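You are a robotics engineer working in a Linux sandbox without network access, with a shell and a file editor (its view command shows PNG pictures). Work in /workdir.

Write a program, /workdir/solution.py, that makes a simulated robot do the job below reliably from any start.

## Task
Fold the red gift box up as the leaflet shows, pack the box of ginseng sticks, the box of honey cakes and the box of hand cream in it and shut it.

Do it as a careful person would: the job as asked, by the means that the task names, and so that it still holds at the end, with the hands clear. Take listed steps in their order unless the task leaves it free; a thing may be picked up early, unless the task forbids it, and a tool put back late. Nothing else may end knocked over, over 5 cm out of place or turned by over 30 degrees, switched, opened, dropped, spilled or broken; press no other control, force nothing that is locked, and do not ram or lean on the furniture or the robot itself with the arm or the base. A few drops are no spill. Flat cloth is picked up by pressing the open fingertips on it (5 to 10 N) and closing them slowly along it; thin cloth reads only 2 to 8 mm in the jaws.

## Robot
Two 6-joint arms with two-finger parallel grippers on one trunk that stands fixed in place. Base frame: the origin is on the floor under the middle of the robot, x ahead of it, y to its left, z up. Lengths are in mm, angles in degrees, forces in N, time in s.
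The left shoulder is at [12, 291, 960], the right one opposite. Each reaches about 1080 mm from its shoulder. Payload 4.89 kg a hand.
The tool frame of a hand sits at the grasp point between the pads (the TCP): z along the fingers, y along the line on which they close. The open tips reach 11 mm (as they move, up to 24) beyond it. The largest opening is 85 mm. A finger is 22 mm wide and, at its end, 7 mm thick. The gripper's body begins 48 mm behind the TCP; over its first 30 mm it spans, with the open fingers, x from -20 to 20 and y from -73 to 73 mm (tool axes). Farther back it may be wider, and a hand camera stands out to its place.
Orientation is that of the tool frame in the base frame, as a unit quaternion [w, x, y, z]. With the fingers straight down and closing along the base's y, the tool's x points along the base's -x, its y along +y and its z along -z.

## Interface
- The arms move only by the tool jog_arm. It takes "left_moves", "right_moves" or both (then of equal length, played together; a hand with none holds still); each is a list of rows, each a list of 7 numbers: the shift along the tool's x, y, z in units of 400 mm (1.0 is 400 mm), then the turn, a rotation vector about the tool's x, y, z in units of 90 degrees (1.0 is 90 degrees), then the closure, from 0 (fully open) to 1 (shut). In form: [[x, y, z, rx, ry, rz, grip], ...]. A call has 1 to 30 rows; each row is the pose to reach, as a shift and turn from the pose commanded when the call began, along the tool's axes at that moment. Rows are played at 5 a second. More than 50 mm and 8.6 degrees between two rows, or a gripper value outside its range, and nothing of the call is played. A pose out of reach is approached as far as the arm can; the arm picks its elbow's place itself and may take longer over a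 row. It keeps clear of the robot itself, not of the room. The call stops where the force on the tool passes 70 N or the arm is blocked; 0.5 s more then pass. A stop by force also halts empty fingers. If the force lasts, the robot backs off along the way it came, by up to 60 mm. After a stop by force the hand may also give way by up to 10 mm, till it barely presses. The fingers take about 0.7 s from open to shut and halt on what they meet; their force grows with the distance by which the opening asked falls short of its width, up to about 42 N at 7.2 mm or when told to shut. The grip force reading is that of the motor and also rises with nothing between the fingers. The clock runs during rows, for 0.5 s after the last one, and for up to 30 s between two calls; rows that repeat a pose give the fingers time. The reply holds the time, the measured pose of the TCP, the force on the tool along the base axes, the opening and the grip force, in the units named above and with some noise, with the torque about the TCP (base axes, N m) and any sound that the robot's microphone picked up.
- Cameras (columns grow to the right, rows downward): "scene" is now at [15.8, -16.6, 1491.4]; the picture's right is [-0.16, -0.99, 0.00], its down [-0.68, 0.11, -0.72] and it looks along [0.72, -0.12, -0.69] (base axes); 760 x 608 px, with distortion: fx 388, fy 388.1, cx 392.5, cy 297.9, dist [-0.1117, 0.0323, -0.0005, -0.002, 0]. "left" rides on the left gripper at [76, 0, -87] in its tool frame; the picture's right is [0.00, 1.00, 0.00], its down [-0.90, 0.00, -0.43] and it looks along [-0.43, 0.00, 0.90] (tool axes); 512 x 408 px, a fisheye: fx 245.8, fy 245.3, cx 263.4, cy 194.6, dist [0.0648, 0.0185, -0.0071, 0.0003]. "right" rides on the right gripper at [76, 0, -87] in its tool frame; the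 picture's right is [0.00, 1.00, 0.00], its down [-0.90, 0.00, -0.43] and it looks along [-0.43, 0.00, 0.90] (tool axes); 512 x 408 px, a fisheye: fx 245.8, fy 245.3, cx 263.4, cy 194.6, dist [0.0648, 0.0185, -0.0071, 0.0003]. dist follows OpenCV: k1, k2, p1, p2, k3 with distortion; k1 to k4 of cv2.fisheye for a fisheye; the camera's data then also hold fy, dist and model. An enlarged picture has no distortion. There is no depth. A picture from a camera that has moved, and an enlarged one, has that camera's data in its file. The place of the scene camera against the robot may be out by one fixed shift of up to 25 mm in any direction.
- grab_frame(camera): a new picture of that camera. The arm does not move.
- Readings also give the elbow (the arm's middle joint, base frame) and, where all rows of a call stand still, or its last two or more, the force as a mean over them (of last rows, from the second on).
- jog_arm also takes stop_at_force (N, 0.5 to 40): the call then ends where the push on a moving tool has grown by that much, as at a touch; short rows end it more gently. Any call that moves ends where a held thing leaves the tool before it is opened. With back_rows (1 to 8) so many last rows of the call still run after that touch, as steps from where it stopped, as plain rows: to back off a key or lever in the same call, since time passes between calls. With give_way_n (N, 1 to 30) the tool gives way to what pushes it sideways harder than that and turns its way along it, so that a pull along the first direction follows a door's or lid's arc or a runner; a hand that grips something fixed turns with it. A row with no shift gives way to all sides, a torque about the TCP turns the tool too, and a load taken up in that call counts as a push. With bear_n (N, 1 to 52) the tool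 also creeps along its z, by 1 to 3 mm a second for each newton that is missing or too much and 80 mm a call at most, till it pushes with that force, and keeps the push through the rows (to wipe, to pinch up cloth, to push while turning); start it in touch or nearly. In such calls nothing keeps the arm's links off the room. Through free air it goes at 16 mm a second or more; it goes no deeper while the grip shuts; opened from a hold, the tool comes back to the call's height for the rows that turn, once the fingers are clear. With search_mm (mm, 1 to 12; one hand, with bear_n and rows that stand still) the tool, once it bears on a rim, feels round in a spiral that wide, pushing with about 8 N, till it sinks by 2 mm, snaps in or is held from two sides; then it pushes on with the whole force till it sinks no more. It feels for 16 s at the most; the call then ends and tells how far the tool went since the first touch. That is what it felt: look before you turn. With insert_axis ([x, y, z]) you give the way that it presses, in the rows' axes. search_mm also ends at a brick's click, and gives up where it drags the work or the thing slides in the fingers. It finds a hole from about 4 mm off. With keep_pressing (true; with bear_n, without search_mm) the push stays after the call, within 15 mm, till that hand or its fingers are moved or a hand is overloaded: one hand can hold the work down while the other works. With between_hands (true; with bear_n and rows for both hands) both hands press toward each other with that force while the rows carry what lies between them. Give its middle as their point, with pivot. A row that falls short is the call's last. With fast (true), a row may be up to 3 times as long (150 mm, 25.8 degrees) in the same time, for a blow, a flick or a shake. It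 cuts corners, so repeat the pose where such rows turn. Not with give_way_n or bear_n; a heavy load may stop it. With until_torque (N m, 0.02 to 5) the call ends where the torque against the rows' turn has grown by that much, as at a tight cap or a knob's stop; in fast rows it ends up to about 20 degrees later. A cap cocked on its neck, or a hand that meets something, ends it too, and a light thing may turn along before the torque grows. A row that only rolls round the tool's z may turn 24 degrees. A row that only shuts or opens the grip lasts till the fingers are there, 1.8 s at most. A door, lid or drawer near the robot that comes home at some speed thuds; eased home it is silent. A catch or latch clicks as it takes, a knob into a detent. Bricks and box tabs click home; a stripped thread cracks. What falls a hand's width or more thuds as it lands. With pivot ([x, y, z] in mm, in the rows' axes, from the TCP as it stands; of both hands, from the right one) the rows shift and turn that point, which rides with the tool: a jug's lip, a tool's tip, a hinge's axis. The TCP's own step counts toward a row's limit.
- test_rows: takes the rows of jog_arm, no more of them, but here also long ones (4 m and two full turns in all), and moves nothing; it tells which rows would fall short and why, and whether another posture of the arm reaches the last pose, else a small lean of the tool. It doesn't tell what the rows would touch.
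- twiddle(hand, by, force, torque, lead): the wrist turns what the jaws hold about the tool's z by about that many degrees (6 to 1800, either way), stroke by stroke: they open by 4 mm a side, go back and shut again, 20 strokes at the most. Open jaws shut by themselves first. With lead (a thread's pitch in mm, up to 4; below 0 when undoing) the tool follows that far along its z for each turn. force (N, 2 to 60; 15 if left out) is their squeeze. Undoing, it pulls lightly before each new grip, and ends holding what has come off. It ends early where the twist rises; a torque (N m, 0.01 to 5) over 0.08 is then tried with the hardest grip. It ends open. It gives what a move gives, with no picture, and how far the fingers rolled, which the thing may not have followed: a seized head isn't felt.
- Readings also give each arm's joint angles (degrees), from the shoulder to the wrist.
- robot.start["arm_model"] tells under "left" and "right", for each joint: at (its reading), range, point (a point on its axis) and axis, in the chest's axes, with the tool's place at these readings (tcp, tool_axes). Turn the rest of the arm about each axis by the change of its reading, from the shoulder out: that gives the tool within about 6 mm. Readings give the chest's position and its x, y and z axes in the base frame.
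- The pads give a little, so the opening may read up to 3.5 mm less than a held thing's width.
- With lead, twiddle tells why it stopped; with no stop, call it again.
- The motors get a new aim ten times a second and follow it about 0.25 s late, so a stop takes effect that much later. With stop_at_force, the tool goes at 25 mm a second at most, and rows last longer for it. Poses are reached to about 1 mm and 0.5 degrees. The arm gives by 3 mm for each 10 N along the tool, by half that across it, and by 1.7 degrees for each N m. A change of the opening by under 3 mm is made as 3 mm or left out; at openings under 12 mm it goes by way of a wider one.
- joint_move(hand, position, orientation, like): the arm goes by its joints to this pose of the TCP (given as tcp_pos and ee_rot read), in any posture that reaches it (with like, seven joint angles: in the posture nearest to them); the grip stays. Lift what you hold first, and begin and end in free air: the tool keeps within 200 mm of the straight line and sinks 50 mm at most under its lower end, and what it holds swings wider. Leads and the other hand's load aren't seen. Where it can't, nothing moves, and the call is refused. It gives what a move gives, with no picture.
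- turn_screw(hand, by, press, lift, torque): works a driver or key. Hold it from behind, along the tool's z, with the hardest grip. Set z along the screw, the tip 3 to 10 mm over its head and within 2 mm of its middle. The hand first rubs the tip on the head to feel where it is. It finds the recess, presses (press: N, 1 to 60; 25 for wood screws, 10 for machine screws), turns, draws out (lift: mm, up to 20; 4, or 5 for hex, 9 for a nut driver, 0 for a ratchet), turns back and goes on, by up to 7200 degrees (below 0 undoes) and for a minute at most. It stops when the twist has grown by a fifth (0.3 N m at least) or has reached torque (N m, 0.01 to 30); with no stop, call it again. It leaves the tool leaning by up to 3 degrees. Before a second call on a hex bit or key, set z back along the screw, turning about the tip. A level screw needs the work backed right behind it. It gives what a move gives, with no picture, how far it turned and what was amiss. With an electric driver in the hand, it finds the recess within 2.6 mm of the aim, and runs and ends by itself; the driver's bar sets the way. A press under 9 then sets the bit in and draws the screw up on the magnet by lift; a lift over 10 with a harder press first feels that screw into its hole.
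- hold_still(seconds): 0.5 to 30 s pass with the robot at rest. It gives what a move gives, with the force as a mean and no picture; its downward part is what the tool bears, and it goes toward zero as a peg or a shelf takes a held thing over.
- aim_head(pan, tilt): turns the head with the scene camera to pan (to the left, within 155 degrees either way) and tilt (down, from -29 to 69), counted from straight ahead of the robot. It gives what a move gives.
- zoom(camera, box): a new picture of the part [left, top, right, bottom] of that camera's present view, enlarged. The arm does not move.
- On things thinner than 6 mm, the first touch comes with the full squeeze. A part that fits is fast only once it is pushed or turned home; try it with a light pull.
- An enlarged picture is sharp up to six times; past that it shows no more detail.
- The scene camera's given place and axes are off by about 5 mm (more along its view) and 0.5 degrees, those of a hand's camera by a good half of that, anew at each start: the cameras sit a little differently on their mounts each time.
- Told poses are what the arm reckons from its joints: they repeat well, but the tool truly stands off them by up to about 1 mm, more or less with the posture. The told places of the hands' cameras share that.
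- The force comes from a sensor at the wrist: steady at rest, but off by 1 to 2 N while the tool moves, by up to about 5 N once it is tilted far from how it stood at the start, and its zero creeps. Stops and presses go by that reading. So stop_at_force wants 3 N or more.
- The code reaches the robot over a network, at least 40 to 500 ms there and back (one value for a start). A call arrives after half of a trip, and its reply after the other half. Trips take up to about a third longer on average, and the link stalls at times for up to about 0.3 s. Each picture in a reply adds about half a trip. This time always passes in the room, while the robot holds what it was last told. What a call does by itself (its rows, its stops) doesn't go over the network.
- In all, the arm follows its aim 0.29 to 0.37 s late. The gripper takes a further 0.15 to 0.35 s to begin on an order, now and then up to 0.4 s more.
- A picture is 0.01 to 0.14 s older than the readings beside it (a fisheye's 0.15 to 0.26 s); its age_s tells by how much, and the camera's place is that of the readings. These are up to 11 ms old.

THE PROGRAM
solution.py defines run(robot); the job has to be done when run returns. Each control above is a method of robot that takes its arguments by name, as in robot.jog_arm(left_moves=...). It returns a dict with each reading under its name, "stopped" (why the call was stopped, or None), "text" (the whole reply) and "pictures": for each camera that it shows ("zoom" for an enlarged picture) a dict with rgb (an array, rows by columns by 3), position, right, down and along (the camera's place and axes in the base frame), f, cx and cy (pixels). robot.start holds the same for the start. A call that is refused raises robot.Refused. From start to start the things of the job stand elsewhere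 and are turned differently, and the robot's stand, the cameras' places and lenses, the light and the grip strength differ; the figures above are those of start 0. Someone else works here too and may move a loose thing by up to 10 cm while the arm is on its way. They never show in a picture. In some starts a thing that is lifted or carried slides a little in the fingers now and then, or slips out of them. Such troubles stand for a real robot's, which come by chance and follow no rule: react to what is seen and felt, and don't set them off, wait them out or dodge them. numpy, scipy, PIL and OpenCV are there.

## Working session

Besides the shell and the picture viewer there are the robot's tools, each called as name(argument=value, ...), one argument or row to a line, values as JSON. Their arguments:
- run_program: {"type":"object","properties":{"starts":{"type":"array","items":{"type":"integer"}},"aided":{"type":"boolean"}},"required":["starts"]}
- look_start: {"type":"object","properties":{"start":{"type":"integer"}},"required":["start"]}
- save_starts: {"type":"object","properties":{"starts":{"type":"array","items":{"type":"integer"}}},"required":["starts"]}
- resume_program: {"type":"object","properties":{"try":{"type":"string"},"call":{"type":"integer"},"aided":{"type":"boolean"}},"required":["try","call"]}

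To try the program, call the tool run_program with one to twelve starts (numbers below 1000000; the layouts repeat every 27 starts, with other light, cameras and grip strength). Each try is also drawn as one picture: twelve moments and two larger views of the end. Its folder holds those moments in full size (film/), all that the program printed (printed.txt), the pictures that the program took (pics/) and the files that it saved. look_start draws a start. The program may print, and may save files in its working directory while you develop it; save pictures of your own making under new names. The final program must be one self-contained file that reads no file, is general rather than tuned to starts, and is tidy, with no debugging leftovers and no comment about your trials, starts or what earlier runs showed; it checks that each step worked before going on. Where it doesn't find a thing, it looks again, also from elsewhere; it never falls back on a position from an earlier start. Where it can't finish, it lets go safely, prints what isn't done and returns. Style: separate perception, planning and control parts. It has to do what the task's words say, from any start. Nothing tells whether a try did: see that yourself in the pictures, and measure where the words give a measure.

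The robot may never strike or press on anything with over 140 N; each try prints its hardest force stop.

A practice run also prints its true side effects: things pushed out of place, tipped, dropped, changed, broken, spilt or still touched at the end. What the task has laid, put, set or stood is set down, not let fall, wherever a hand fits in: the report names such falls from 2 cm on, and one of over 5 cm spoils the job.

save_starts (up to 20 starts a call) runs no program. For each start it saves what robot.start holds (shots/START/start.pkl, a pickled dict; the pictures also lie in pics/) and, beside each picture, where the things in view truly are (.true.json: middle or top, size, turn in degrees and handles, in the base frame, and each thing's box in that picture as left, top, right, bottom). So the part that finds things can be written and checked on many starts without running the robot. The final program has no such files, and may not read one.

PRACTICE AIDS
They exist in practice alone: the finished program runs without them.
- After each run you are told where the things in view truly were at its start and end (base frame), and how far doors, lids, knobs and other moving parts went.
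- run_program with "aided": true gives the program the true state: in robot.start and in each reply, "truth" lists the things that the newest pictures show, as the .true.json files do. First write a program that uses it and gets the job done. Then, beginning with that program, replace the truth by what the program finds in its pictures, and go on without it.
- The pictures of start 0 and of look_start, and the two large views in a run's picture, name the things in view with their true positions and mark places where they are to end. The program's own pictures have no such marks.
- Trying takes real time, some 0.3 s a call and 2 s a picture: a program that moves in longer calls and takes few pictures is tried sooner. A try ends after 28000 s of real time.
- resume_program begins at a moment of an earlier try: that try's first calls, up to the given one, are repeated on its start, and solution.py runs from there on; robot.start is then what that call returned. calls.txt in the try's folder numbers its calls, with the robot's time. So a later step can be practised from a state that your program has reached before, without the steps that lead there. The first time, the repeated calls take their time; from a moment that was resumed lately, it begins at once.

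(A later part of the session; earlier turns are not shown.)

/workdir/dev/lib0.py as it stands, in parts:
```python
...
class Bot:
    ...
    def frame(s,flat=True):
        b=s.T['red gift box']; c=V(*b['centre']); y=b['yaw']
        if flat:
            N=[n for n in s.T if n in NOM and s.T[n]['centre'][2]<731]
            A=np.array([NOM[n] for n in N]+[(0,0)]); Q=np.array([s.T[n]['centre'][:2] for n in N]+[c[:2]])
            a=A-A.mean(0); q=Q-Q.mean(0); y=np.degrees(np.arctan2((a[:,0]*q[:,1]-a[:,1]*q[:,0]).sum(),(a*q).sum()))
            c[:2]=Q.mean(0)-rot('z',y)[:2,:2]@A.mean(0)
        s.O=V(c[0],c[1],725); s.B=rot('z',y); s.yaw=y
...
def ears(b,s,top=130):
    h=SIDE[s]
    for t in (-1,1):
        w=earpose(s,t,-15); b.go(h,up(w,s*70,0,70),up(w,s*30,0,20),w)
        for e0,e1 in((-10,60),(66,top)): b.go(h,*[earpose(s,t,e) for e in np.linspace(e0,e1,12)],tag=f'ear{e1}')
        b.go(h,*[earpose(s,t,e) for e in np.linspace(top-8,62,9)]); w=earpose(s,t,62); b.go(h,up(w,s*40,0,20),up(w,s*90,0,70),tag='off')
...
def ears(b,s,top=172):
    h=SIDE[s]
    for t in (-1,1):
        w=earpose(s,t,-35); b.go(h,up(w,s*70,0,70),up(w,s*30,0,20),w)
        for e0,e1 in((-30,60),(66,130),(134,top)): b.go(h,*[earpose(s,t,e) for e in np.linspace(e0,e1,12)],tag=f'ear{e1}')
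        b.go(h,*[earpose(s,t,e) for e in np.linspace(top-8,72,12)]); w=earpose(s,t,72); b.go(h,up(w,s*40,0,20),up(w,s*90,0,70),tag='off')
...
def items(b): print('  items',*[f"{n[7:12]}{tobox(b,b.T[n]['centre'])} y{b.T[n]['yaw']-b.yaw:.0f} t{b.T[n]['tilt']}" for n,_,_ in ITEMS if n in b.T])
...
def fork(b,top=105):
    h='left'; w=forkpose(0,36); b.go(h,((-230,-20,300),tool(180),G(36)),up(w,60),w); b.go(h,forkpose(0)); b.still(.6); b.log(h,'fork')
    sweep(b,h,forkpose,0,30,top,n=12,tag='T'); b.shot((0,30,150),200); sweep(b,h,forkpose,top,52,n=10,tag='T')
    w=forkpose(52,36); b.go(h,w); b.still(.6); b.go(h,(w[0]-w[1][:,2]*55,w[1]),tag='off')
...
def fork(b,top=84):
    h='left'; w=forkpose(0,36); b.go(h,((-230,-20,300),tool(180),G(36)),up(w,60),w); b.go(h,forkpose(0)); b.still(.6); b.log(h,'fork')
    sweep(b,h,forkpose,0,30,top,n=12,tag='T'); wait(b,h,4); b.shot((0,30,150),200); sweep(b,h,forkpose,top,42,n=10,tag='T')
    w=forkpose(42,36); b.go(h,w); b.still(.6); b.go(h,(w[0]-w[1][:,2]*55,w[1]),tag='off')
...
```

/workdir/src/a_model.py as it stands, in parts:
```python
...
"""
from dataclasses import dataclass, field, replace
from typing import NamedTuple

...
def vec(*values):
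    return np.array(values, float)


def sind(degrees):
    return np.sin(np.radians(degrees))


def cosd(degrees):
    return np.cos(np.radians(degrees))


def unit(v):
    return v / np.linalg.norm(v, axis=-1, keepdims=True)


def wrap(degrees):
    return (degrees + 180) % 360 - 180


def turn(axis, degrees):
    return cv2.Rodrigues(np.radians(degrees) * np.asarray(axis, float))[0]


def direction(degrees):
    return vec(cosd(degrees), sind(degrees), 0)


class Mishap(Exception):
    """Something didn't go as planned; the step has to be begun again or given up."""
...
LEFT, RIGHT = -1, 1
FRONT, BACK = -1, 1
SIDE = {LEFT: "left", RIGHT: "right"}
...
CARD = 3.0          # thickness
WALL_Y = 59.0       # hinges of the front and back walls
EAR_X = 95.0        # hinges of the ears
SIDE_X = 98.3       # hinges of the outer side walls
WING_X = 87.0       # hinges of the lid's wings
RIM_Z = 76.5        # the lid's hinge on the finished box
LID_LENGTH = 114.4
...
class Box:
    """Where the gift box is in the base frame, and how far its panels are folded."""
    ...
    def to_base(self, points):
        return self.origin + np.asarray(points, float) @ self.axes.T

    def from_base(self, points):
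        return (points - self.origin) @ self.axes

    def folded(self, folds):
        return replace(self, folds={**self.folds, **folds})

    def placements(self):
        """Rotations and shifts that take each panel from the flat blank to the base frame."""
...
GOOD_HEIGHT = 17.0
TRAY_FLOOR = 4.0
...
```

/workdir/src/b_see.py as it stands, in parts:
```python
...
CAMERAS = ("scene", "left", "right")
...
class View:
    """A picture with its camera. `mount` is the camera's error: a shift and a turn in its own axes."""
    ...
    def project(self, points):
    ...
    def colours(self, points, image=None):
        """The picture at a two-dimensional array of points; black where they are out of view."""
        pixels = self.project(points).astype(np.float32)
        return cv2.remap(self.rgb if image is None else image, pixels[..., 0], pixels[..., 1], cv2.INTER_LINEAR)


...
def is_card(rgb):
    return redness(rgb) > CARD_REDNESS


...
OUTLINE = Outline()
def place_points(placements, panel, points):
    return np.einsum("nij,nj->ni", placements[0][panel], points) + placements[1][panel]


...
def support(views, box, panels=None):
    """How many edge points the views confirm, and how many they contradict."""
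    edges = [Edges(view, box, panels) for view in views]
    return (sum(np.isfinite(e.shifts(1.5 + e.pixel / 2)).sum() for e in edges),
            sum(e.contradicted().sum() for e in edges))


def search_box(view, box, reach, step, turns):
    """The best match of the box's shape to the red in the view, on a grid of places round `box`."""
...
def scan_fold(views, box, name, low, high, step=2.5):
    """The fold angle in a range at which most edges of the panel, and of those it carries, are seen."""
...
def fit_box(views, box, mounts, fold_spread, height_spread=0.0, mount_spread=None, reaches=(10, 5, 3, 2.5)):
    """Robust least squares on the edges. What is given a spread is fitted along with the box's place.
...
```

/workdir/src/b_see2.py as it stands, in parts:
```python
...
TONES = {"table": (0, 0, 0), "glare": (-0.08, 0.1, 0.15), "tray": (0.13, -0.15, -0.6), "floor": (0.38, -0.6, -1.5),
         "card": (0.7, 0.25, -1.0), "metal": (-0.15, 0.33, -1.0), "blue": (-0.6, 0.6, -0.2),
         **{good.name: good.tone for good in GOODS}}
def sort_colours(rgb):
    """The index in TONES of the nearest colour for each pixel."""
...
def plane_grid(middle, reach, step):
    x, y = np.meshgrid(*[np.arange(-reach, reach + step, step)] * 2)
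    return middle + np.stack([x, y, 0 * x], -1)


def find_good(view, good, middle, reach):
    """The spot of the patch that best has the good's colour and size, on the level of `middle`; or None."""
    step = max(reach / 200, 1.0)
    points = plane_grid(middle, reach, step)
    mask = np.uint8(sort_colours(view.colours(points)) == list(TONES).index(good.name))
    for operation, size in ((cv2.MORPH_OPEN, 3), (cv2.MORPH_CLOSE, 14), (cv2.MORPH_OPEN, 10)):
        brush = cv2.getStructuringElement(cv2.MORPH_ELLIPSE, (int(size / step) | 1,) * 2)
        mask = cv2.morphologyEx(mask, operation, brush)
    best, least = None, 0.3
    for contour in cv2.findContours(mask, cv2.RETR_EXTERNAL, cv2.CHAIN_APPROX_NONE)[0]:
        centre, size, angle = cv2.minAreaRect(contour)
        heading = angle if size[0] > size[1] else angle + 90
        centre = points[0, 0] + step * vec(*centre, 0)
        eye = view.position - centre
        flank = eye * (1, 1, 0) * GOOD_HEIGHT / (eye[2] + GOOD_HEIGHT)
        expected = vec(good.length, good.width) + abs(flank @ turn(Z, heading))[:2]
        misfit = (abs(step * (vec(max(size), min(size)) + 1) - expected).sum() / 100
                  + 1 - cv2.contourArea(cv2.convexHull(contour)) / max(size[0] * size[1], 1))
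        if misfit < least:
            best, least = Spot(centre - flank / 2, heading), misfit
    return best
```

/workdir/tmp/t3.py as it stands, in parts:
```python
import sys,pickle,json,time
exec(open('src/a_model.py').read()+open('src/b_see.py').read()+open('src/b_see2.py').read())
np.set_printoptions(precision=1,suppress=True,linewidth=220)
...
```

View /workdir/tmp/s.jpg

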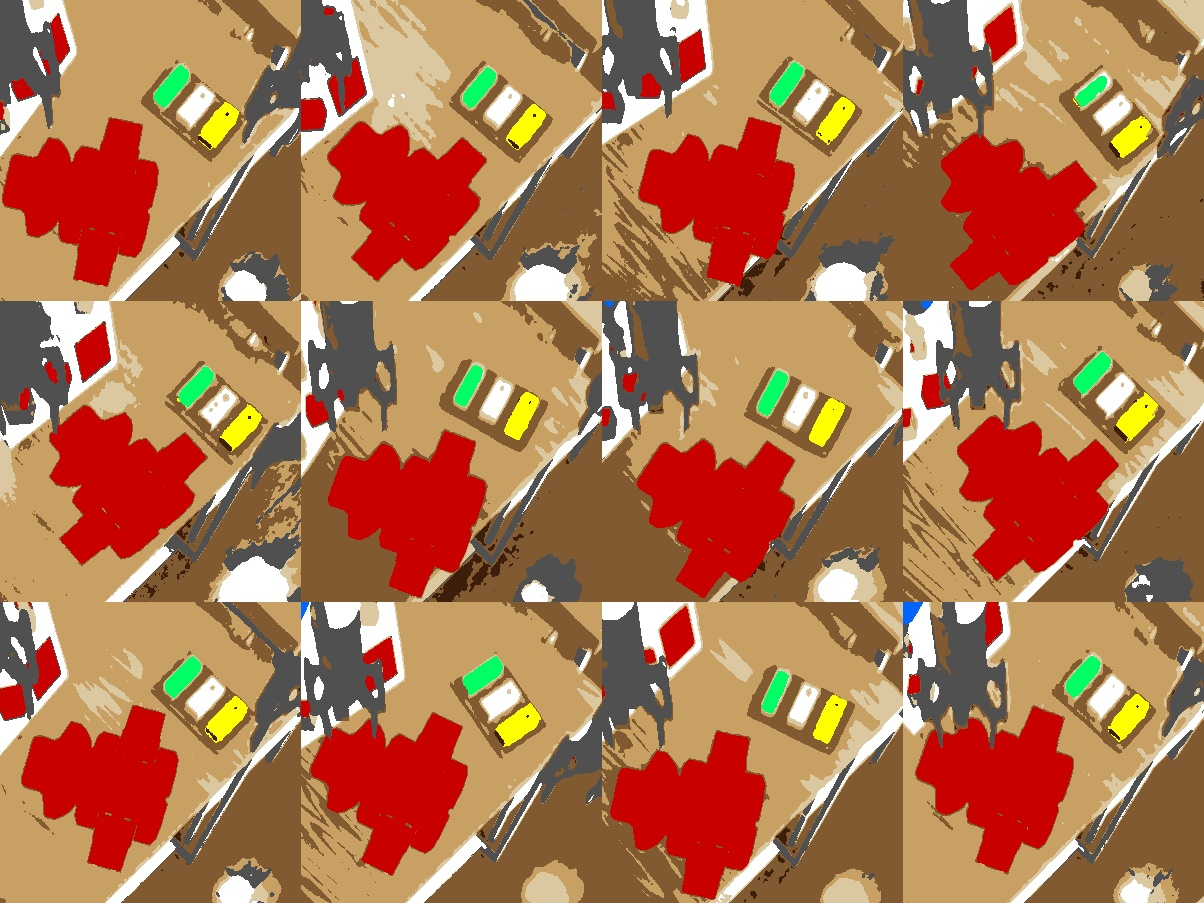

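```bash
cd /workdir && python3 - <<'E'
s=open('src/b_see2.py').read()
s=s.replace("best, least = None, 0.3","best, least = None, 0.3 + reach / 2500")
s+='''

def table_share(view, middle, points):
    """For each point, the share of its surroundings that shows table top or card."""
    grid = plane_grid(middle, 300, 5)
    solid = np.isin(sort_colours(view.colours(grid)), [list(TONES).index(k) for k in ("table", "glare", "card")])
    return [solid[np.linalg.norm(grid - point, axis=-1) < 50].mean() for point in points]


class Eyes:
    """Takes the pictures, and keeps the cameras' errors as measured on the flat blank."""

    def __init__(self, robot):
        self.robot = robot
        self.mounts = {camera: np.zeros(6) for camera in CAMERAS}
        self.calibrated = False
        self.scene = None

    def view(self, camera):
        picture = self.robot.grab_frame(camera=camera)["pictures"][camera]
        if camera == "scene":
            self.scene = picture
        return View(camera, picture, self.mounts[camera])

    def aim(self, point):
        x, y, z = point - self.scene["position"]
        self.robot.aim_head(pan=np.degrees(np.arctan2(y, x)), tilt=np.degrees(np.arctan2(-z, np.hypot(x, y))))
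        return self.view("scene")

    def close_up(self, points):
        """An enlarged part of the scene camera's view that holds the points."""
        pixels = View("scene", self.scene, self.mounts["scene"]).project(np.reshape(points, (-1, 3)))
        size = vec(*np.shape(self.scene["rgb"])[1::-1])
        low, high = pixels.min(0) - 15, pixels.max(0) + 15
        half = size / 2 * np.clip(((high - low) / size).max(), 1 / 6, 1)
        centre = np.clip((low + high) / 2, half, size - half)
        reply = self.robot.zoom(camera="scene", box=[int(round(v)) for v in (*(centre - half), *(centre + half))])
        return View("scene", reply["pictures"]["zoom"], self.mounts["scene"])

    def box_views(self, box):
        views = [self.view(camera) for camera in SIDE.values()]
        corners = place_points(box.placements(), OUTLINE.panel, np.pad(OUTLINE.point, ((0, 0), (0, 1))))
        return views + [self.close_up(corners)] if self.calibrated else views

    def find_blank(self, expected):
        """The rough place of the flat blank, from the head; it turns if the blank isn't in view."""
        for offset in (None, 0, -350, 350):
            view = self.view("scene") if offset is None else self.aim(expected + offset * Y)
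            box = search_box(view, Box(expected, 0), 350, 25, np.arange(-180, 180, 10))
            box = search_box(view, box, 24, 6, np.arange(-8, 9, 2))
            faces = place_points(box.placements(), OUTLINE.face_panel, OUTLINE.face_point)
            if is_card(view.colours(faces[None])).mean() > 0.55:
                return box, view
        raise Mishap("the flat blank is nowhere to be seen")

    def calibrate(self, box, views):
        """Fits the errors of all cameras to the flat blank, seen by the hands from several sides."""
        spread = dict.fromkeys(SIDE.values(), [3, 3, 3, 0.4, 0.4, 0.4])
        box, self.mounts = fit_box(views, box, self.mounts, {}, 0, spread)
        scene = self.close_up(plane_grid(box.to_base(vec(0, 90, 0)), 240, 240))
        apparent = search_box(scene, search_box(scene, box, 72, 6, [-2, 0, 2]), 6, 2, [-1, 0, 1])
        self.mounts["scene"] = self.mounts["scene"] + np.r_[scene.told_axes @ (box.origin - apparent.origin), 0, 0, 0]
        spread = {**dict.fromkeys(spread, [2, 2, 2, 0.3, 0.3, 0.3]), "scene": [20, 20, 20, 0.6, 0.6, 0.6]}
        box, self.mounts = fit_box(views + [scene], box, self.mounts, {}, 0, spread)
        self.calibrated = True
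        return box

    def track(self, box, doubts):
        """The box as it is now. `doubts` gives a range for each fold that may be far from what `box` has."""
        views = self.box_views(box)
        spread = {name: 3 if abs(angle) > 5 else 1 for name, angle in box.folds.items() if name != "floor"}
        height_spread = 0 if self.calibrated else 3
        for start in (box, *views[::-1]):
            if isinstance(start, View):
                start = search_box(start, box, 132, 12, np.arange(-32, 33, 4))
                start = search_box(views[-1], start, 12, 3, np.arange(-4, 5, 2)) if self.calibrated else start
            found = fit_box(views, start, self.mounts, spread, height_spread)[0]
            for name, (low, high) in doubts.items():
                found = found.folded({name: scan_fold(views, found, name, low, high)})
            if doubts:
                found = fit_box(views, found, self.mounts, spread, height_spread, reaches=(4, 2.5))[0]
            confirmed, contradicted = support(views, found)
            if confirmed > 60 + 5 * contradicted:
                return found
        raise Mishap("the gift box can't be made out")

    def spot_from_head(self, good, middle, reach):
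        spot = find_good(self.close_up(plane_grid(middle, reach * 0.8, reach * 0.8)), good, middle, reach)
        return spot and (find_good(self.close_up(plane_grid(spot.middle, 120, 120)), good, spot.middle, 160) or spot)

    def spot_from_hand(self, hand, good, middle):
        return find_good(self.view(SIDE[hand]), good, middle, 200)
'''
open('src/b_see2.py','w').write(s)
E
cat src/b_see2.py >> src/b_see.py && rm src/b_see2.py
cat > src/c_plan.py <<'E'


# ======================================================================================
# Planning: the poses of the hands, in the box frame
# ======================================================================================

FULL_GAP = 85.0
PAD_HALF_WIDTH, PAD_THICKNESS = 11.0, 7.0
WORKPLACE = vec(585, 60, 0)     # here both arms reach the box from all sides
WORKPLACE_YAW = -90.0
TURNING_PLACE = vec(570, 5, 0)


class Pose(NamedTuple):
    """The point between the ends of the fingertips, the tool's axes as columns, and the opening."""
    tip: np.ndarray
    axes: np.ndarray
    gap: float

    @property
    def tcp(self):
        return self.tip - self.axes[:, 2] * tip_reach(self.gap)

    def at(self, x, y, z):
        return self._replace(tip=vec(x, y, z))

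    def level(self, z):
        return self.at(*self.tip[:2], z)

    def moved(self, x=0.0, y=0.0, z=0.0):
        return self._replace(tip=self.tip + (x, y, z))

    def backed(self, distance):
        return self._replace(tip=self.tip - distance * self.axes[:, 2])

    def opened(self, gap):
        return self._replace(gap=gap)

    def in_base(self, frame):
        return Pose(frame.to_base(self.tip), frame.axes @ self.axes, self.gap)


def tip_reach(gap):
    """How far the fingertips stand beyond the TCP."""
    return np.sqrt(57.5 ** 2 - (gap / 2 - 5.7) ** 2) - 33


def upright(heading, lean=0.0, towards=0.0):
    """Fingers down with the camera on the side `heading`; the wrist leans to the side `towards`."""
    return turn(direction(towards + 90), lean) @ turn(Z, heading) @ np.diag([1.0, -1, -1])


def slanted(lean, towards):
    return sind(lean) * direction(towards) + cosd(lean) * Z


def aimed(shaft, closing, camera):
    """Tool axes from the line from tip to wrist, the rough closing line and the rough side of the camera."""
    z = -unit(np.asarray(shaft, float))
    y = unit(closing - z * (z @ closing))
    y *= np.sign(np.cross(y, z) @ camera)
    return np.stack([np.cross(y, z), y, z], 1)


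def pad_at(point, axes, gap, outward):
    """Open fingers; the end of the pad that lies towards `outward` is at the point."""
    return Pose(point - axes[:, 1] * np.sign(axes[:, 1] @ outward) * gap / 2, axes, gap)


def end_at(point, normal, axes):
    """Shut fingers; their end touches a plane through the point from the side of its normal."""
    margin = PAD_THICKNESS * abs(normal @ axes[:, 1]) + PAD_HALF_WIDTH * abs(normal @ axes[:, 0])
    return Pose(point + normal * margin, axes, 0.0)


def arc(pose_at, start, end, step):
    return [pose_at(angle) for angle in np.linspace(start, end, int(np.ceil(abs(end - start) / step)) + 1)[1:]]


def outward_of(side):
    return 90 - 90 * side


def watch_pose(hand):
    """Beside the box, with the camera on it and the arm out of the head's view."""
    return Pose(vec(hand * 270, -40, 165), upright(-90, 30, outward_of(hand)), 50.0)


def calibration_pose(hand):
    return Pose(vec(hand * 130, 90, 170), upright(45 if hand == RIGHT else -200), FULL_GAP)


class Arm:
    """The kinematics of one arm, to tell what it reaches."""

    def __init__(self, model, chest):
        moving = [k for k, (low, high) in enumerate(model["range"]) if high > low]
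        self.rest, self.limits, self.points, self.axes = (
            np.array(model[key], float)[moving] for key in ("at", "range", "point", "axis"))
        self.points, self.axes = self.points + chest, unit(self.axes)
        self.tcp, self.tool = np.add(model["tcp"], chest), np.transpose(model["tool_axes"])

    def forward(self, joints):
        rotation, shift, points, axes = np.eye(3), np.zeros(3), [], []
        for point, axis, angle in zip(self.points, self.axes, joints - self.rest):
            points.append(rotation @ point + shift)
            axes.append(rotation @ axis)
            swing = turn(axis, angle)
            rotation, shift = rotation @ swing, rotation @ (point - swing @ point) + shift
        return rotation @ self.tcp + shift, rotation @ self.tool, np.array(points), np.array(axes)

    def reaches(self, pose, margin=12.0):
        """Whether the arm gets to a pose in the base frame, and could still stretch by the margin."""
        goal = pose.tcp + margin * unit((pose.tcp - self.points[0]) * (1, 1, 0))
        joints = self.rest.copy()
        for _ in range(60):
            tcp, tool, points, axes = self.forward(joints)
            error = np.r_[goal - tcp, 300 * cv2.Rodrigues(pose.axes @ tool.T)[0].ravel()]
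            if np.linalg.norm(error) < 1:
                return True
            jacobian = np.vstack([np.cross(axes, tcp - points).T, 300 * axes.T])
            step = np.degrees(jacobian.T @ np.linalg.solve(jacobian @ jacobian.T + 25 * np.eye(6), error))
            joints = np.clip(joints + step * min(1, 15 / abs(step).max()), *(self.limits + (4, -4)).T)
        return False


# --- Sliding the blank: a shut hand stands in each of two opposite corners of its outline.

def cage_pose(hand, diagonal, height, slack=1.0):
    return Pose(vec(hand * (156 + slack), hand * diagonal * (71.5 + slack), height), upright(-90), 0.0)


def slide_way(box):
    """The blank's places on its way to the workplace; it turns where the lid has room to swing."""
    floor = box.origin * Z
    stations = [(box.origin, box.yaw), (TURNING_PLACE + floor, box.yaw),
                (TURNING_PLACE + floor, min(box.yaw, -65)), (WORKPLACE + floor, WORKPLACE_YAW)]
    if np.linalg.norm(box.origin - stations[-1][0]) < 50 and box.yaw < -70:
        del stations[1:3]
    way = []
    for (here, yaw), (there, next_yaw) in zip(stations, stations[1:]):
        count = int(max(np.linalg.norm(there - here) / 6, abs(next_yaw - yaw) / 1.8)) + 1
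        way += [Box(here + (there - here) * k / count, yaw + (next_yaw - yaw) * k / count) for k in range(1, count + 1)]
    return way


# --- Holding the box while the other hand folds.

class Hold(NamedTuple):
    """Open fingertips that press the card on the table, and the height at which the hand comes over."""
    hand: int
    pose: Pose
    force: float
    clearance: float


def hold_at(hand, x, y, axes, gap, force, clearance):
    lowest = abs(axes[2, 0]) * PAD_HALF_WIDTH + abs(axes[2, 1]) * (gap / 2 + PAD_THICKNESS)
    return Hold(hand, Pose(vec(x, y, CARD + lowest), axes, gap), force, clearance)


HOLD_FOR_CREASE = hold_at(LEFT, 15, 20, upright(-90, 22, 110), 85, 30, 80)
HOLD_TO_TIP = hold_at(LEFT, -20, -112, upright(-90), 60, 12, 80)
HOLD_FOR_LID = hold_at(LEFT, 5, 0, upright(-90, 24, -120), 85, 25, 60)
HOLD_FOR_FRONT = hold_at(LEFT, -50, 29, upright(-90), 70, 28, 40)
HOLD_FOR_BACK = hold_at(LEFT, -195, 0, upright(180, 15, 180), 85, 28, 130)
HOLD_ASTRIDE = {hand: hold_at(hand, hand * 92, -2, turn(X, 6) @ upright(-90, 1.5, outward_of(-hand)), 54, 30, 130)
                for hand in SIDE}


def pinch_pose(hand):
    """Round the finished side wall."""
    return Pose(vec(hand * 95, -27, 60), upright(-90, 20, -90), 34.0)


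# --- Front and back walls with their ears. A crease keeps about six tenths of the angle at which
# it is held for some seconds, so each is bent well past the square.

def wall_inward(wall, angle):
    return vec(0, -wall * sind(angle), cosd(angle))


def wall_point(wall, angle, radius, inward=0.0, x=0.0):
    return (vec(x, wall * (WALL_Y + radius * cosd(angle)), CARD / 2 + radius * sind(angle))
            + inward * wall_inward(wall, angle))


def front_edge_pose(angle, squeeze):
    """A pad pressed on the front wall's edge, which it lifts by friction."""
    return pad_at(wall_point(FRONT, angle, 75.5 - squeeze, -1.2, 26), upright(0, 7, -90), 36, -Y)


def under_wing_pose(angle):
    """A finger under the lid's right wing, which raises the lid and the back wall together."""
    radius, gap = np.interp(angle, [90, 125], [138, 100]), np.interp(angle, [110, 145], [50, 35])
    lean = np.interp(angle, [2.5, 6, 10, 15, 40, 90, 160], [55, 65, 73, 77, 74, 65, 63])
    x = np.interp(angle, [2.5, 6, 10, 15], [128, 122, 110, 97])
    inward = wall_inward(BACK, angle)
    axes = aimed(slanted(lean, 0), inward, vec(cosd(lean) * sind(angle), -cosd(angle), -sind(lean) * sind(angle)))
    return pad_at(wall_point(BACK, angle, radius, -CARD / 2, x), axes, gap, -inward)


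def front_push_pose(angle, gap=30.0):
    shaft = slanted(np.interp(angle, [35, 90, 150, 170], [54, 42, 30, 28]),
                    np.interp(angle, [35, 90, 150], [-52, -50, -52]))
    axes = aimed(shaft, wall_inward(FRONT, min(angle, 75)), X)
    corner = PAD_HALF_WIDTH * abs(axes[:, 0] @ wall_inward(FRONT, angle)) * (angle > 30)
    return pad_at(wall_point(FRONT, angle, 62, -CARD / 2 - corner, 62), axes, gap, -Y - Z)


def front_release_pose(angle):
    return front_push_pose(angle, np.interp(angle, [90, 120], [55, 30]))


def back_push_pose(angle):
    def between(*values):
        return np.interp(angle, [40, 90, 105, 120, 136, 172], values)

    outward, up = -wall_inward(BACK, angle), vec(0, cosd(angle), sind(angle))
    steepness, sweep = between(0, 4, 14, 28, 46, 72), between(38, 28, 30, 33, 36, 20)
    shaft = cosd(steepness) * (cosd(sweep) * X + sind(sweep) * up) + sind(steepness) * outward
    share = between(0, 0, 0, 0.3, 0.7, 1)
    axes = aimed(shaft, np.cross(shaft, (1 - share) * outward + share * Y), vec(0, -1, 0.3))
    point = wall_point(BACK, angle, between(125, 125, 118, 98, 62, 62), -CARD / 2, between(122, 118, 84, 70, 62, 50))
    return end_at(point, outward, axes)


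def from_side(side, wall, lean, swing):
    return aimed(slanted(lean, swing) * (side, wall, 1), Z, -Y)


def ear_push_pose(side, wall, angle):
    def point(outside):
        return wall_point(wall, 88, 14, 36 * sind(angle) - outside * cosd(angle),
                          side * (EAR_X + 36 * cosd(angle) + outside * sind(angle)))

    axes = from_side(side, wall, 52, np.interp(angle, [0, 90, 130, 165], [8, 4, -8, -21]))
    return end_at(point(CARD / 2), point(1) - point(0), axes)


def wall_push_pose(side, wall, angle):
    return end_at(wall_point(wall, angle, 48, -CARD / 2, side * 80), -wall_inward(wall, angle),
                  from_side(side, wall, 62, 8))


# --- Side walls.

def side_axes(side, lean, forward=6.0):
    return turn(X, forward) @ upright(-90, lean, outward_of(side))


def side_edge_pose(side, angle, squeeze):
    """A pad pressed on the inner wall's edge, which it lifts by friction."""
    radius = 77 - squeeze
    point = vec(side * (177 + radius * cosd(angle) + 1.2 * sind(angle)), 0,
                CARD / 2 + radius * sind(angle) - 1.2 * cosd(angle))
    return pad_at(point, side_axes(side, 7 + 0.9 * angle, min(0.3 * angle, 6)), 36, side * X)


def side_lift_pose(side, angle):
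    """The same pad, now under the inner wall, turning both walls about the outer one's hinge."""
    radius = np.interp(angle, [20, 45], [121, 126])
    point = vec(side * (SIDE_X + radius * cosd(angle)), 0, CARD / 2 + radius * sind(angle))
    return pad_at(point, side_axes(side, np.interp(angle, [45, 100], [45, 25])), 36, side * X)


def side_raise_pose(side, angle):
    """The back of the inner finger behind both walls."""
    lean = np.interp(angle, [45, 100], [45, 35])
    point = vec(side * (SIDE_X + 128 * cosd(angle) + PAD_THICKNESS * cosd(lean)), 0,
                CARD / 2 + 128 * sind(angle) - PAD_THICKNESS * sind(lean))
    return pad_at(point, side_axes(side, lean), 70, -side * X)


def side_tuck_pose(side, slope):
    """The inner finger takes the inner wall over and down; the other one backs the outer wall."""
    lean, strip = np.interp(slope, [-90, -60, -20, 0, 30, 60], [0, 6, 17, 20, 25, 33]), (90 - slope) / 2
    outside = CARD / 2 + PAD_THICKNESS * max(0, sind(slope - lean))
    x = SIDE_X - 6.8 * sind(strip) - 54 * cosd(slope) + outside * sind(slope)
    z = RIM_Z + 6.8 * cosd(strip) + 54 * sind(slope) + outside * cosd(slope)
    return pad_at(vec(side * x, 0, z), side_axes(side, lean), min(70, (SIDE_X + 2 - x) / cosd(lean)), -side * X)


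def side_seat_pose(side, height, gap):
    return Pose(vec(side * 95, 0, height), side_axes(side, 0), gap)


# --- The lid with its wings and its flap.

def wing_push_pose(side, angle):
    """The front finger pushes the wing; from the square on, the other one backs the lid."""
    point = vec(side * (WING_X + 48 * cosd(angle) + 1.5 * sind(angle)),
                WALL_Y - 48 * sind(angle) + 1.5 * cosd(angle) + np.interp(angle, [80, 100], [7, 0]), RIM_Z + 62)
    swing = np.interp(angle, [0, 70], [20, 0])
    axes = aimed(slanted(60, swing) * (side, 1, 1), direction(swing + 90) * (side, 1, 1), -Z)
    gap = np.interp(angle, [80, 95], [56, WALL_Y + 2.5 - point[1]])
    return pad_at(point + axes[:, 0] * PAD_HALF_WIDTH, axes, gap, -Y)


def along_lid(angle, length, outside=0.0):
    return vec(0, outside * cosd(angle) - length * sind(angle), length * cosd(angle) + outside * sind(angle))


def lid_point(lid, radius, outside=0.0):
    return vec(0, WALL_Y, RIM_Z) + along_lid(lid, radius, outside)


def flap_point(lid, flap, radius, outside=0.0):
    return lid_point(lid, LID_LENGTH) + along_lid(lid + flap, radius, outside)


def fork_pose(flap):
    """The flap lies loosely between the fingers, which turn it like a fork."""
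    return Pose(flap_point(0, flap, 34) - 25 * X, upright(180, flap, -90), 7.0)


def flap_push_pose(flap):
    point = flap_point(0, flap, 46, CARD / 2) + Y * np.interp(flap, [75, 90], [7, 0])
    axes = upright(180, np.interp(flap, [70, 110], [0, -14]), -90)
    return pad_at(point, axes, np.interp(flap, [80, 110], [80, 62]), -Y)


def straddle_pose(lid):
    """One finger on the flap and one on the lid keep the flap bent in while the lid comes down."""
    front, back = flap_point(lid, np.interp(lid, [0, 20], [110, 113]), 46, CARD / 2), lid_point(lid, 72, CARD / 2)
    span = back - front
    return Pose((front + back) / 2, upright(180, np.degrees(np.arctan2(span[2], span[1])), -90), np.linalg.norm(span))


def lid_push_pose(lid):
    """With the flap's end inside the box the front finger lets go, and the other one shuts the lid."""
    start, share = straddle_pose(61), np.interp(lid, [61, 65], [1, 0])
    lean = share * np.degrees(np.arcsin(abs(start.axes[2, 1])))
    return pad_at(lid_point(lid, 72, CARD / 2), upright(180, lean, -90), FULL_GAP + share * (start.gap - FULL_GAP), Y)


# --- The goods. The gripper is too wide to go deep into the box, so it takes a good by its near
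# end and sets the far end down first.

GRIP_INSET = 16.0
LOWEST_TIP = 43.0
STEEPEST_IN_BOX = 22.0
ASIDE = Pose(vec(430, -60, 200), upright(0), 60.0)
BETWEEN = Pose(vec(300, -20, 150), upright(0, 15, 180), 60.0)


class Grasp(NamedTuple):
    pose: Pose
    heading: float
    pitch: float
    square: bool

    @property
    def hover(self):
        return self.pose.moved(*(90 * Z - 40 * direction(self.heading)))


def grasp_at(good, middle, heading, pitch, skew=0.0, roll=0.0):
    height = TRAY_FLOOR + np.interp(pitch, [20, 32], [6, 2]) + PAD_HALF_WIDTH / 2 * sind(pitch) + 30 * sind(abs(roll))
    tip = (middle - direction(heading) * (good.length / 2 - GRIP_INSET - 0.2 * abs(skew))) * (1, 1, 0) + height * Z
    axes = turn(direction(heading + skew), roll) @ upright(heading + skew, pitch, heading + skew + 180)
    gap = min(FULL_GAP, good.width + 22 + 0.6 * abs(skew))
    return Grasp(Pose(tip, axes, gap), heading + skew, pitch, not skew and not roll)


def plan_grasp(arm, box, good, spot):
    """The plainest grasp within reach: square to the good if possible, else turned towards the arm."""
    middle, heading = box.from_base(spot.middle), (spot.heading - box.yaw + 75) % 180 - 75
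    stretch = box.from_base(spot.middle) - box.from_base(arm.points[0])
    off_line = wrap(np.degrees(np.arctan2(stretch[1], stretch[0])) - heading)
    choices = [(pitch, 0, 0) for pitch in range(16, 35, 3)]
    choices += [(40, share * np.clip(off_line, -35, 35), share * np.clip(off_line, -10, 10))
                for share in np.linspace(0.05, 1, 12)]
    for choice in choices:
        grasp = grasp_at(good, middle, heading, *choice)
        if all(arm.reaches(pose.in_base(box)) for pose in (grasp.pose, grasp.pose.moved(z=25))):
            return grasp
    raise Mishap(f"the {good.name} is out of reach")


def release_pose(good, grasp, layer):
    """The good's far end just over the stack."""
    stack, lever = CARD + layer * GOOD_HEIGHT, good.length - GRIP_INSET
    over = grasp.pose.tip[2] - TRAY_FLOOR
    dip = max(np.degrees(np.arcsin(max(0, LOWEST_TIP - stack - over - 4) / lever)), grasp.pitch - STEEPEST_IN_BOX)
    height = stack + 3.3 + over * cosd(dip) + lever * sind(dip)
    return Pose(vec(GRIP_INSET - good.length / 2, -4, height), turn(X, 5) @ upright(0, grasp.pitch - dip, 180),
                good.width - 8)


def carry_way(grasp, release):
    """Low over the table, round the lid's right wing and over the side wall."""
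    def pose(x, y, z, heading, roll=0):
        return Pose(vec(x, y, z), turn(X, roll) @ upright(heading, grasp.pitch, heading + 180), release.gap)

    return [pose(290, 140, 45, 40), pose(245, 30, 60, 35), pose(190, -10, 115, 10, 5),
            pose(release.tip[0] + 30, -10, 115, 0, 5), release.moved(0, -7, 80)]
E
cat > src/d_control.py <<'E'


# ======================================================================================
# Control
# ======================================================================================

ROWS_PER_CALL = 30
SHIFT_UNIT, TURN_UNIT = 400.0, 90.0
STIFFNESS = 3.3     # N/mm along the tool


class Aim(NamedTuple):
    """What a row of jog_arm commands, in the base frame."""
    tcp: np.ndarray
    axes: np.ndarray
    gap: float


def rows_between(start, aims, step):
    """Aims no more than `step` mm and 8 degrees apart, from `start` through the given ones."""
    rows = []
    for aim in aims:
        swing = Rotation.from_matrix(start.axes.T @ aim.axes).as_rotvec()
        count = int(max(np.linalg.norm(aim.tcp - start.tcp) / step, np.degrees(np.linalg.norm(swing)) / 8)) + 1
        for share in np.arange(1, count + 1) / count:
            rows.append(Aim(start.tcp + share * (aim.tcp - start.tcp),
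                            start.axes @ Rotation.from_rotvec(share * swing).as_matrix(),
                            start.gap + share * (aim.gap - start.gap)))
        start = aim
    return rows


def jog_row(start, aim):
    shift = start.axes.T @ (aim.tcp - start.tcp) / SHIFT_UNIT
    swing = Rotation.from_matrix(start.axes.T @ aim.axes).as_rotvec(degrees=True) / TURN_UNIT
    return [float(v) for v in (*shift, *swing, np.clip(1 - aim.gap / FULL_GAP, 0, 1))]


class Arms:
    """Moves the hands through poses given in `frame`, and reads what they feel in that frame."""

    def __init__(self, robot, frame):
        self.robot, self.frame = robot, frame
        self.reading, self.clicks = robot.start, 0
        self.aims = {hand: self.measured(hand, min(self.gap(hand), FULL_GAP)) for hand in SIDE}
        self.unsure = set()     # hands whose commanded pose was lost under load

    def read(self, hand, name):
        return np.array(self.reading[f"{SIDE[hand]}_{name}"], float)

    def measured(self, hand, gap):
        axes = Rotation.from_quat(np.roll(self.read(hand, "ee_rot"), -1)).as_matrix()
        return Aim(self.read(hand, "tcp_pos"), axes, gap)

    def in_frame(self, aim):
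        tip = aim.tcp + aim.axes[:, 2] * tip_reach(aim.gap)
        return Pose(self.frame.from_base(tip), self.frame.axes.T @ aim.axes, aim.gap)

    def pose(self, hand):
        return self.in_frame(self.aims[hand])

    def tip(self, hand):
        return self.in_frame(self.measured(hand, self.aims[hand].gap)).tip

    def gap(self, hand):
        return float(self.read(hand, "finger_gap"))

    def force(self, hand):
        return self.read(hand, "contact_force") @ self.frame.axes

    def take(self, reply):
        self.reading = reply
        self.clicks += sum(line.count("click") for line in reply["text"].splitlines() if line.startswith("heard"))

    def wait(self, seconds):
        self.take(self.robot.hold_still(seconds=seconds))

    def go(self, hand, *poses, **options):
        return self.go_together({hand: poses}, **options)

    def go_together(self, ways, step=40.0, limit=None):
        """Returns False if the push grew by `limit` on the way. Any other hindrance is a mishap."""
        ways = {hand: [Aim(pose.tcp, pose.axes, pose.gap) for pose in (p.in_base(self.frame) for p in way)]
                for hand, way in ways.items()}
        options = {"stop_at_force": limit} if limit else {}
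        while any(ways.values()):
            ways = {hand: rows_between(self.aims[hand], way, step) for hand, way in ways.items() if way}
            count = min(max(map(len, ways.values())), ROWS_PER_CALL)
            rows = {hand: (way + way[-1:] * count)[:count] for hand, way in ways.items()}
            moves = {f"{SIDE[hand]}_moves": [jog_row(self.aims[hand], aim) for aim in aims]
                     for hand, aims in rows.items()}
            self.take(self.robot.jog_arm(**moves, **options))
            stop = self.reading["stopped"] or ""
            short = "out of reach" in self.reading["text"]
            for hand, aims in rows.items():
                self.aims[hand] = aims[-1]
                if stop or short:
                    self.unsure.add(hand)
                if hand in self.unsure:
                    unloaded = np.linalg.norm(self.force(hand)) < 4
                    if stop or short or unloaded:
                        self.aims[hand] = self.measured(hand, aims[-1].gap)
                    if unloaded:
                        self.unsure.remove(hand)
            if "left the tool" in stop:
                count = int(re.search(r"row (\d+)", stop)[1])
                for hand in rows:
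                    self.aims[hand] = self.aims[hand]._replace(gap=rows[hand][count - 1].gap)
            elif stop and limit and "limit" not in stop:
                return False
            elif stop or short:
                raise Mishap(stop or "a pose is out of reach")
            ways = {hand: way[min(count, len(way) - bool(stop)):] for hand, way in ways.items()}
        return True

    def set_gap(self, hand, gap):
        self.go(hand, *[self.pose(hand).opened(gap)] * 4)

    def press(self, hand, contact, force):
        """Bears down with the force where the fingers are expected to touch at the pose `contact`."""
        zero = self.force(hand)
        self.go(hand, contact.moved(z=6))
        pose = contact.moved(z=-force / 3.6)
        for _ in range(4):
            self.go(hand, pose, step=3)
            excess = self.force(hand) - zero - force * Z
            if np.linalg.norm(excess) < 0.12 * force + 1:
                break
            pose = pose.moved(*(excess / STIFFNESS))

    def land(self, poses, force):
        """Lowers the hands till each bears on the table with about that force.
        Returns for each the height to command, and the force reading in free air."""
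        self.go_together({hand: [pose.level(7)] for hand, pose in poses.items()})
        zeros = {hand: self.force(hand) for hand in poses}
        heights = dict.fromkeys(poses, 2.0)
        for _ in range(8):
            self.go_together({hand: [pose.level(heights[hand])] for hand, pose in poses.items()}, step=3)
            excess = {hand: (self.force(hand) - zeros[hand])[2] - force for hand in poses}
            if max(map(abs, excess.values())) < 1.2:
                return heights, zeros
            heights = {hand: heights[hand] + (-1.8 if excess[hand] < 0.8 - force else excess[hand] / STIFFNESS)
                       for hand in poses}
        raise Mishap("the fingers find no table")

    def bear_on_edge(self, hand, pose_at, force, outward):
        """Presses a pad on an edge of the flat card. Returns the squeeze that gives the force, and the
        shift in height at which the finger rests on the table."""
        clear = pose_at(0, -8)
        self.go(hand, clear.moved(z=100))
        heights, zeros = self.land({hand: clear}, 3.5)
        lift, squeeze = heights[hand] - clear.tip[2], force / 2.5
        for _ in range(6):
            self.go(hand, pose_at(0, squeeze).moved(z=lift), step=3)
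            missing = force - (self.force(hand) - zeros[hand]) @ outward
            if missing < 1:
                return squeeze, lift
            squeeze += min(4, missing / 1.6)
        raise Mishap("the pad finds no edge")
E
sed -i 's/^from dataclasses import/import re\nfrom dataclasses import/; s/^from typing import NamedTuple/from functools import partial\nfrom typing import NamedTuple/' src/a_model.py
grep -n "stop_at\|grown\|touch" runs/*/log.txt runs/*/printed.txt | cut -c1-260 | head -5; grep -h -o "stopped in row.*" runs/*/log.txt | sed -E 's/[0-9]+/N/g' | sort | uniq -c; grep -h -o ".\{30\}heard.*" runs/*/log.txt | head -3
```

```text
runs/004_start0/printed.txt:3:#2 touch l tip[-60.2  34.9   7. ] F[ 0.  -0.2  2.3] gap0.0 |  box[-0.4  0.   1. ] y0 t0 stopped in row 6 (left hand): the force on the tool changed by as much as was asked; the commanded pose now lies on the row's line, as far alo
runs/004_start0/printed.txt:38:#5 touch r tip[  39.5 -145.9    0.2] F[0.  0.3 0.1] gap0.0 |  box[ 2.  -1.5  1. ] y0 t0 stopped in row 8 (right hand): the force on the tool changed by as much as was asked; the commanded pose now lies on the row's line, as far a
      8 stopped in row N (left hand): the force on the tool passed its limit a
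      3 stopped in row N (left hand): the force on the tool passed its limit at N N (the readings are from after the stop); the commanded pose is now the measured one
     11 stopped in row N (left hand): the held thing left the tool; the commanded pose is now the measured one
      2 stopped in row N (right hand): the force on the tool passed its limit 
      1 stopped in row N (right hand): the held thing left the tool; the commanded pose is now the measured one
fe=89 box[-1.  0.  1.] y0 t0  heard: click, click
rt=80 box[-1.  0.  1.] y0 t0  heard: click, click
```

```bash
cd /workdir && sed -n '3,6p;38,40p' runs/004_start0/printed.txt | cut -c1-700; grep -n "heard" -r runs/*/printed.txt | head -3 | cut -c1-300
```

```text
#2 touch l tip[-60.2  34.9   7. ] F[ 0.  -0.2  2.3] gap0.0 |  box[-0.4  0.   1. ] y0 t0 stopped in row 6 (left hand): the force on the tool changed by as much as was asked; the commanded pose now lies on the row's line, as far along as the tool got
time_s: 4.8
left_tcp_pos: [660.3, -16.9, 754.0]
left_ee_rot: [0.134, 0.112, 0.97, -0.169]
#5 touch r tip[  39.5 -145.9    0.2] F[0.  0.3 0.1] gap0.0 |  box[ 2.  -1.5  1. ] y0 t0 stopped in row 8 (right hand): the force on the tool changed by as much as was asked; the commanded pose now lies on the row's line, as far along as the tool got
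#6 up r tip[  40.2 -145.9    2.5] F[-0.3  0.4 -0.8] gap0.0 |  box[ 2.  -1.5  1. ] y0 t0 
#8 low r tip[  39.9 -146.     0.7] F[ 0.2  0.  -0.2] gap0.0 |  box[ 2.  -1.5  1. ] y0 t0 
```

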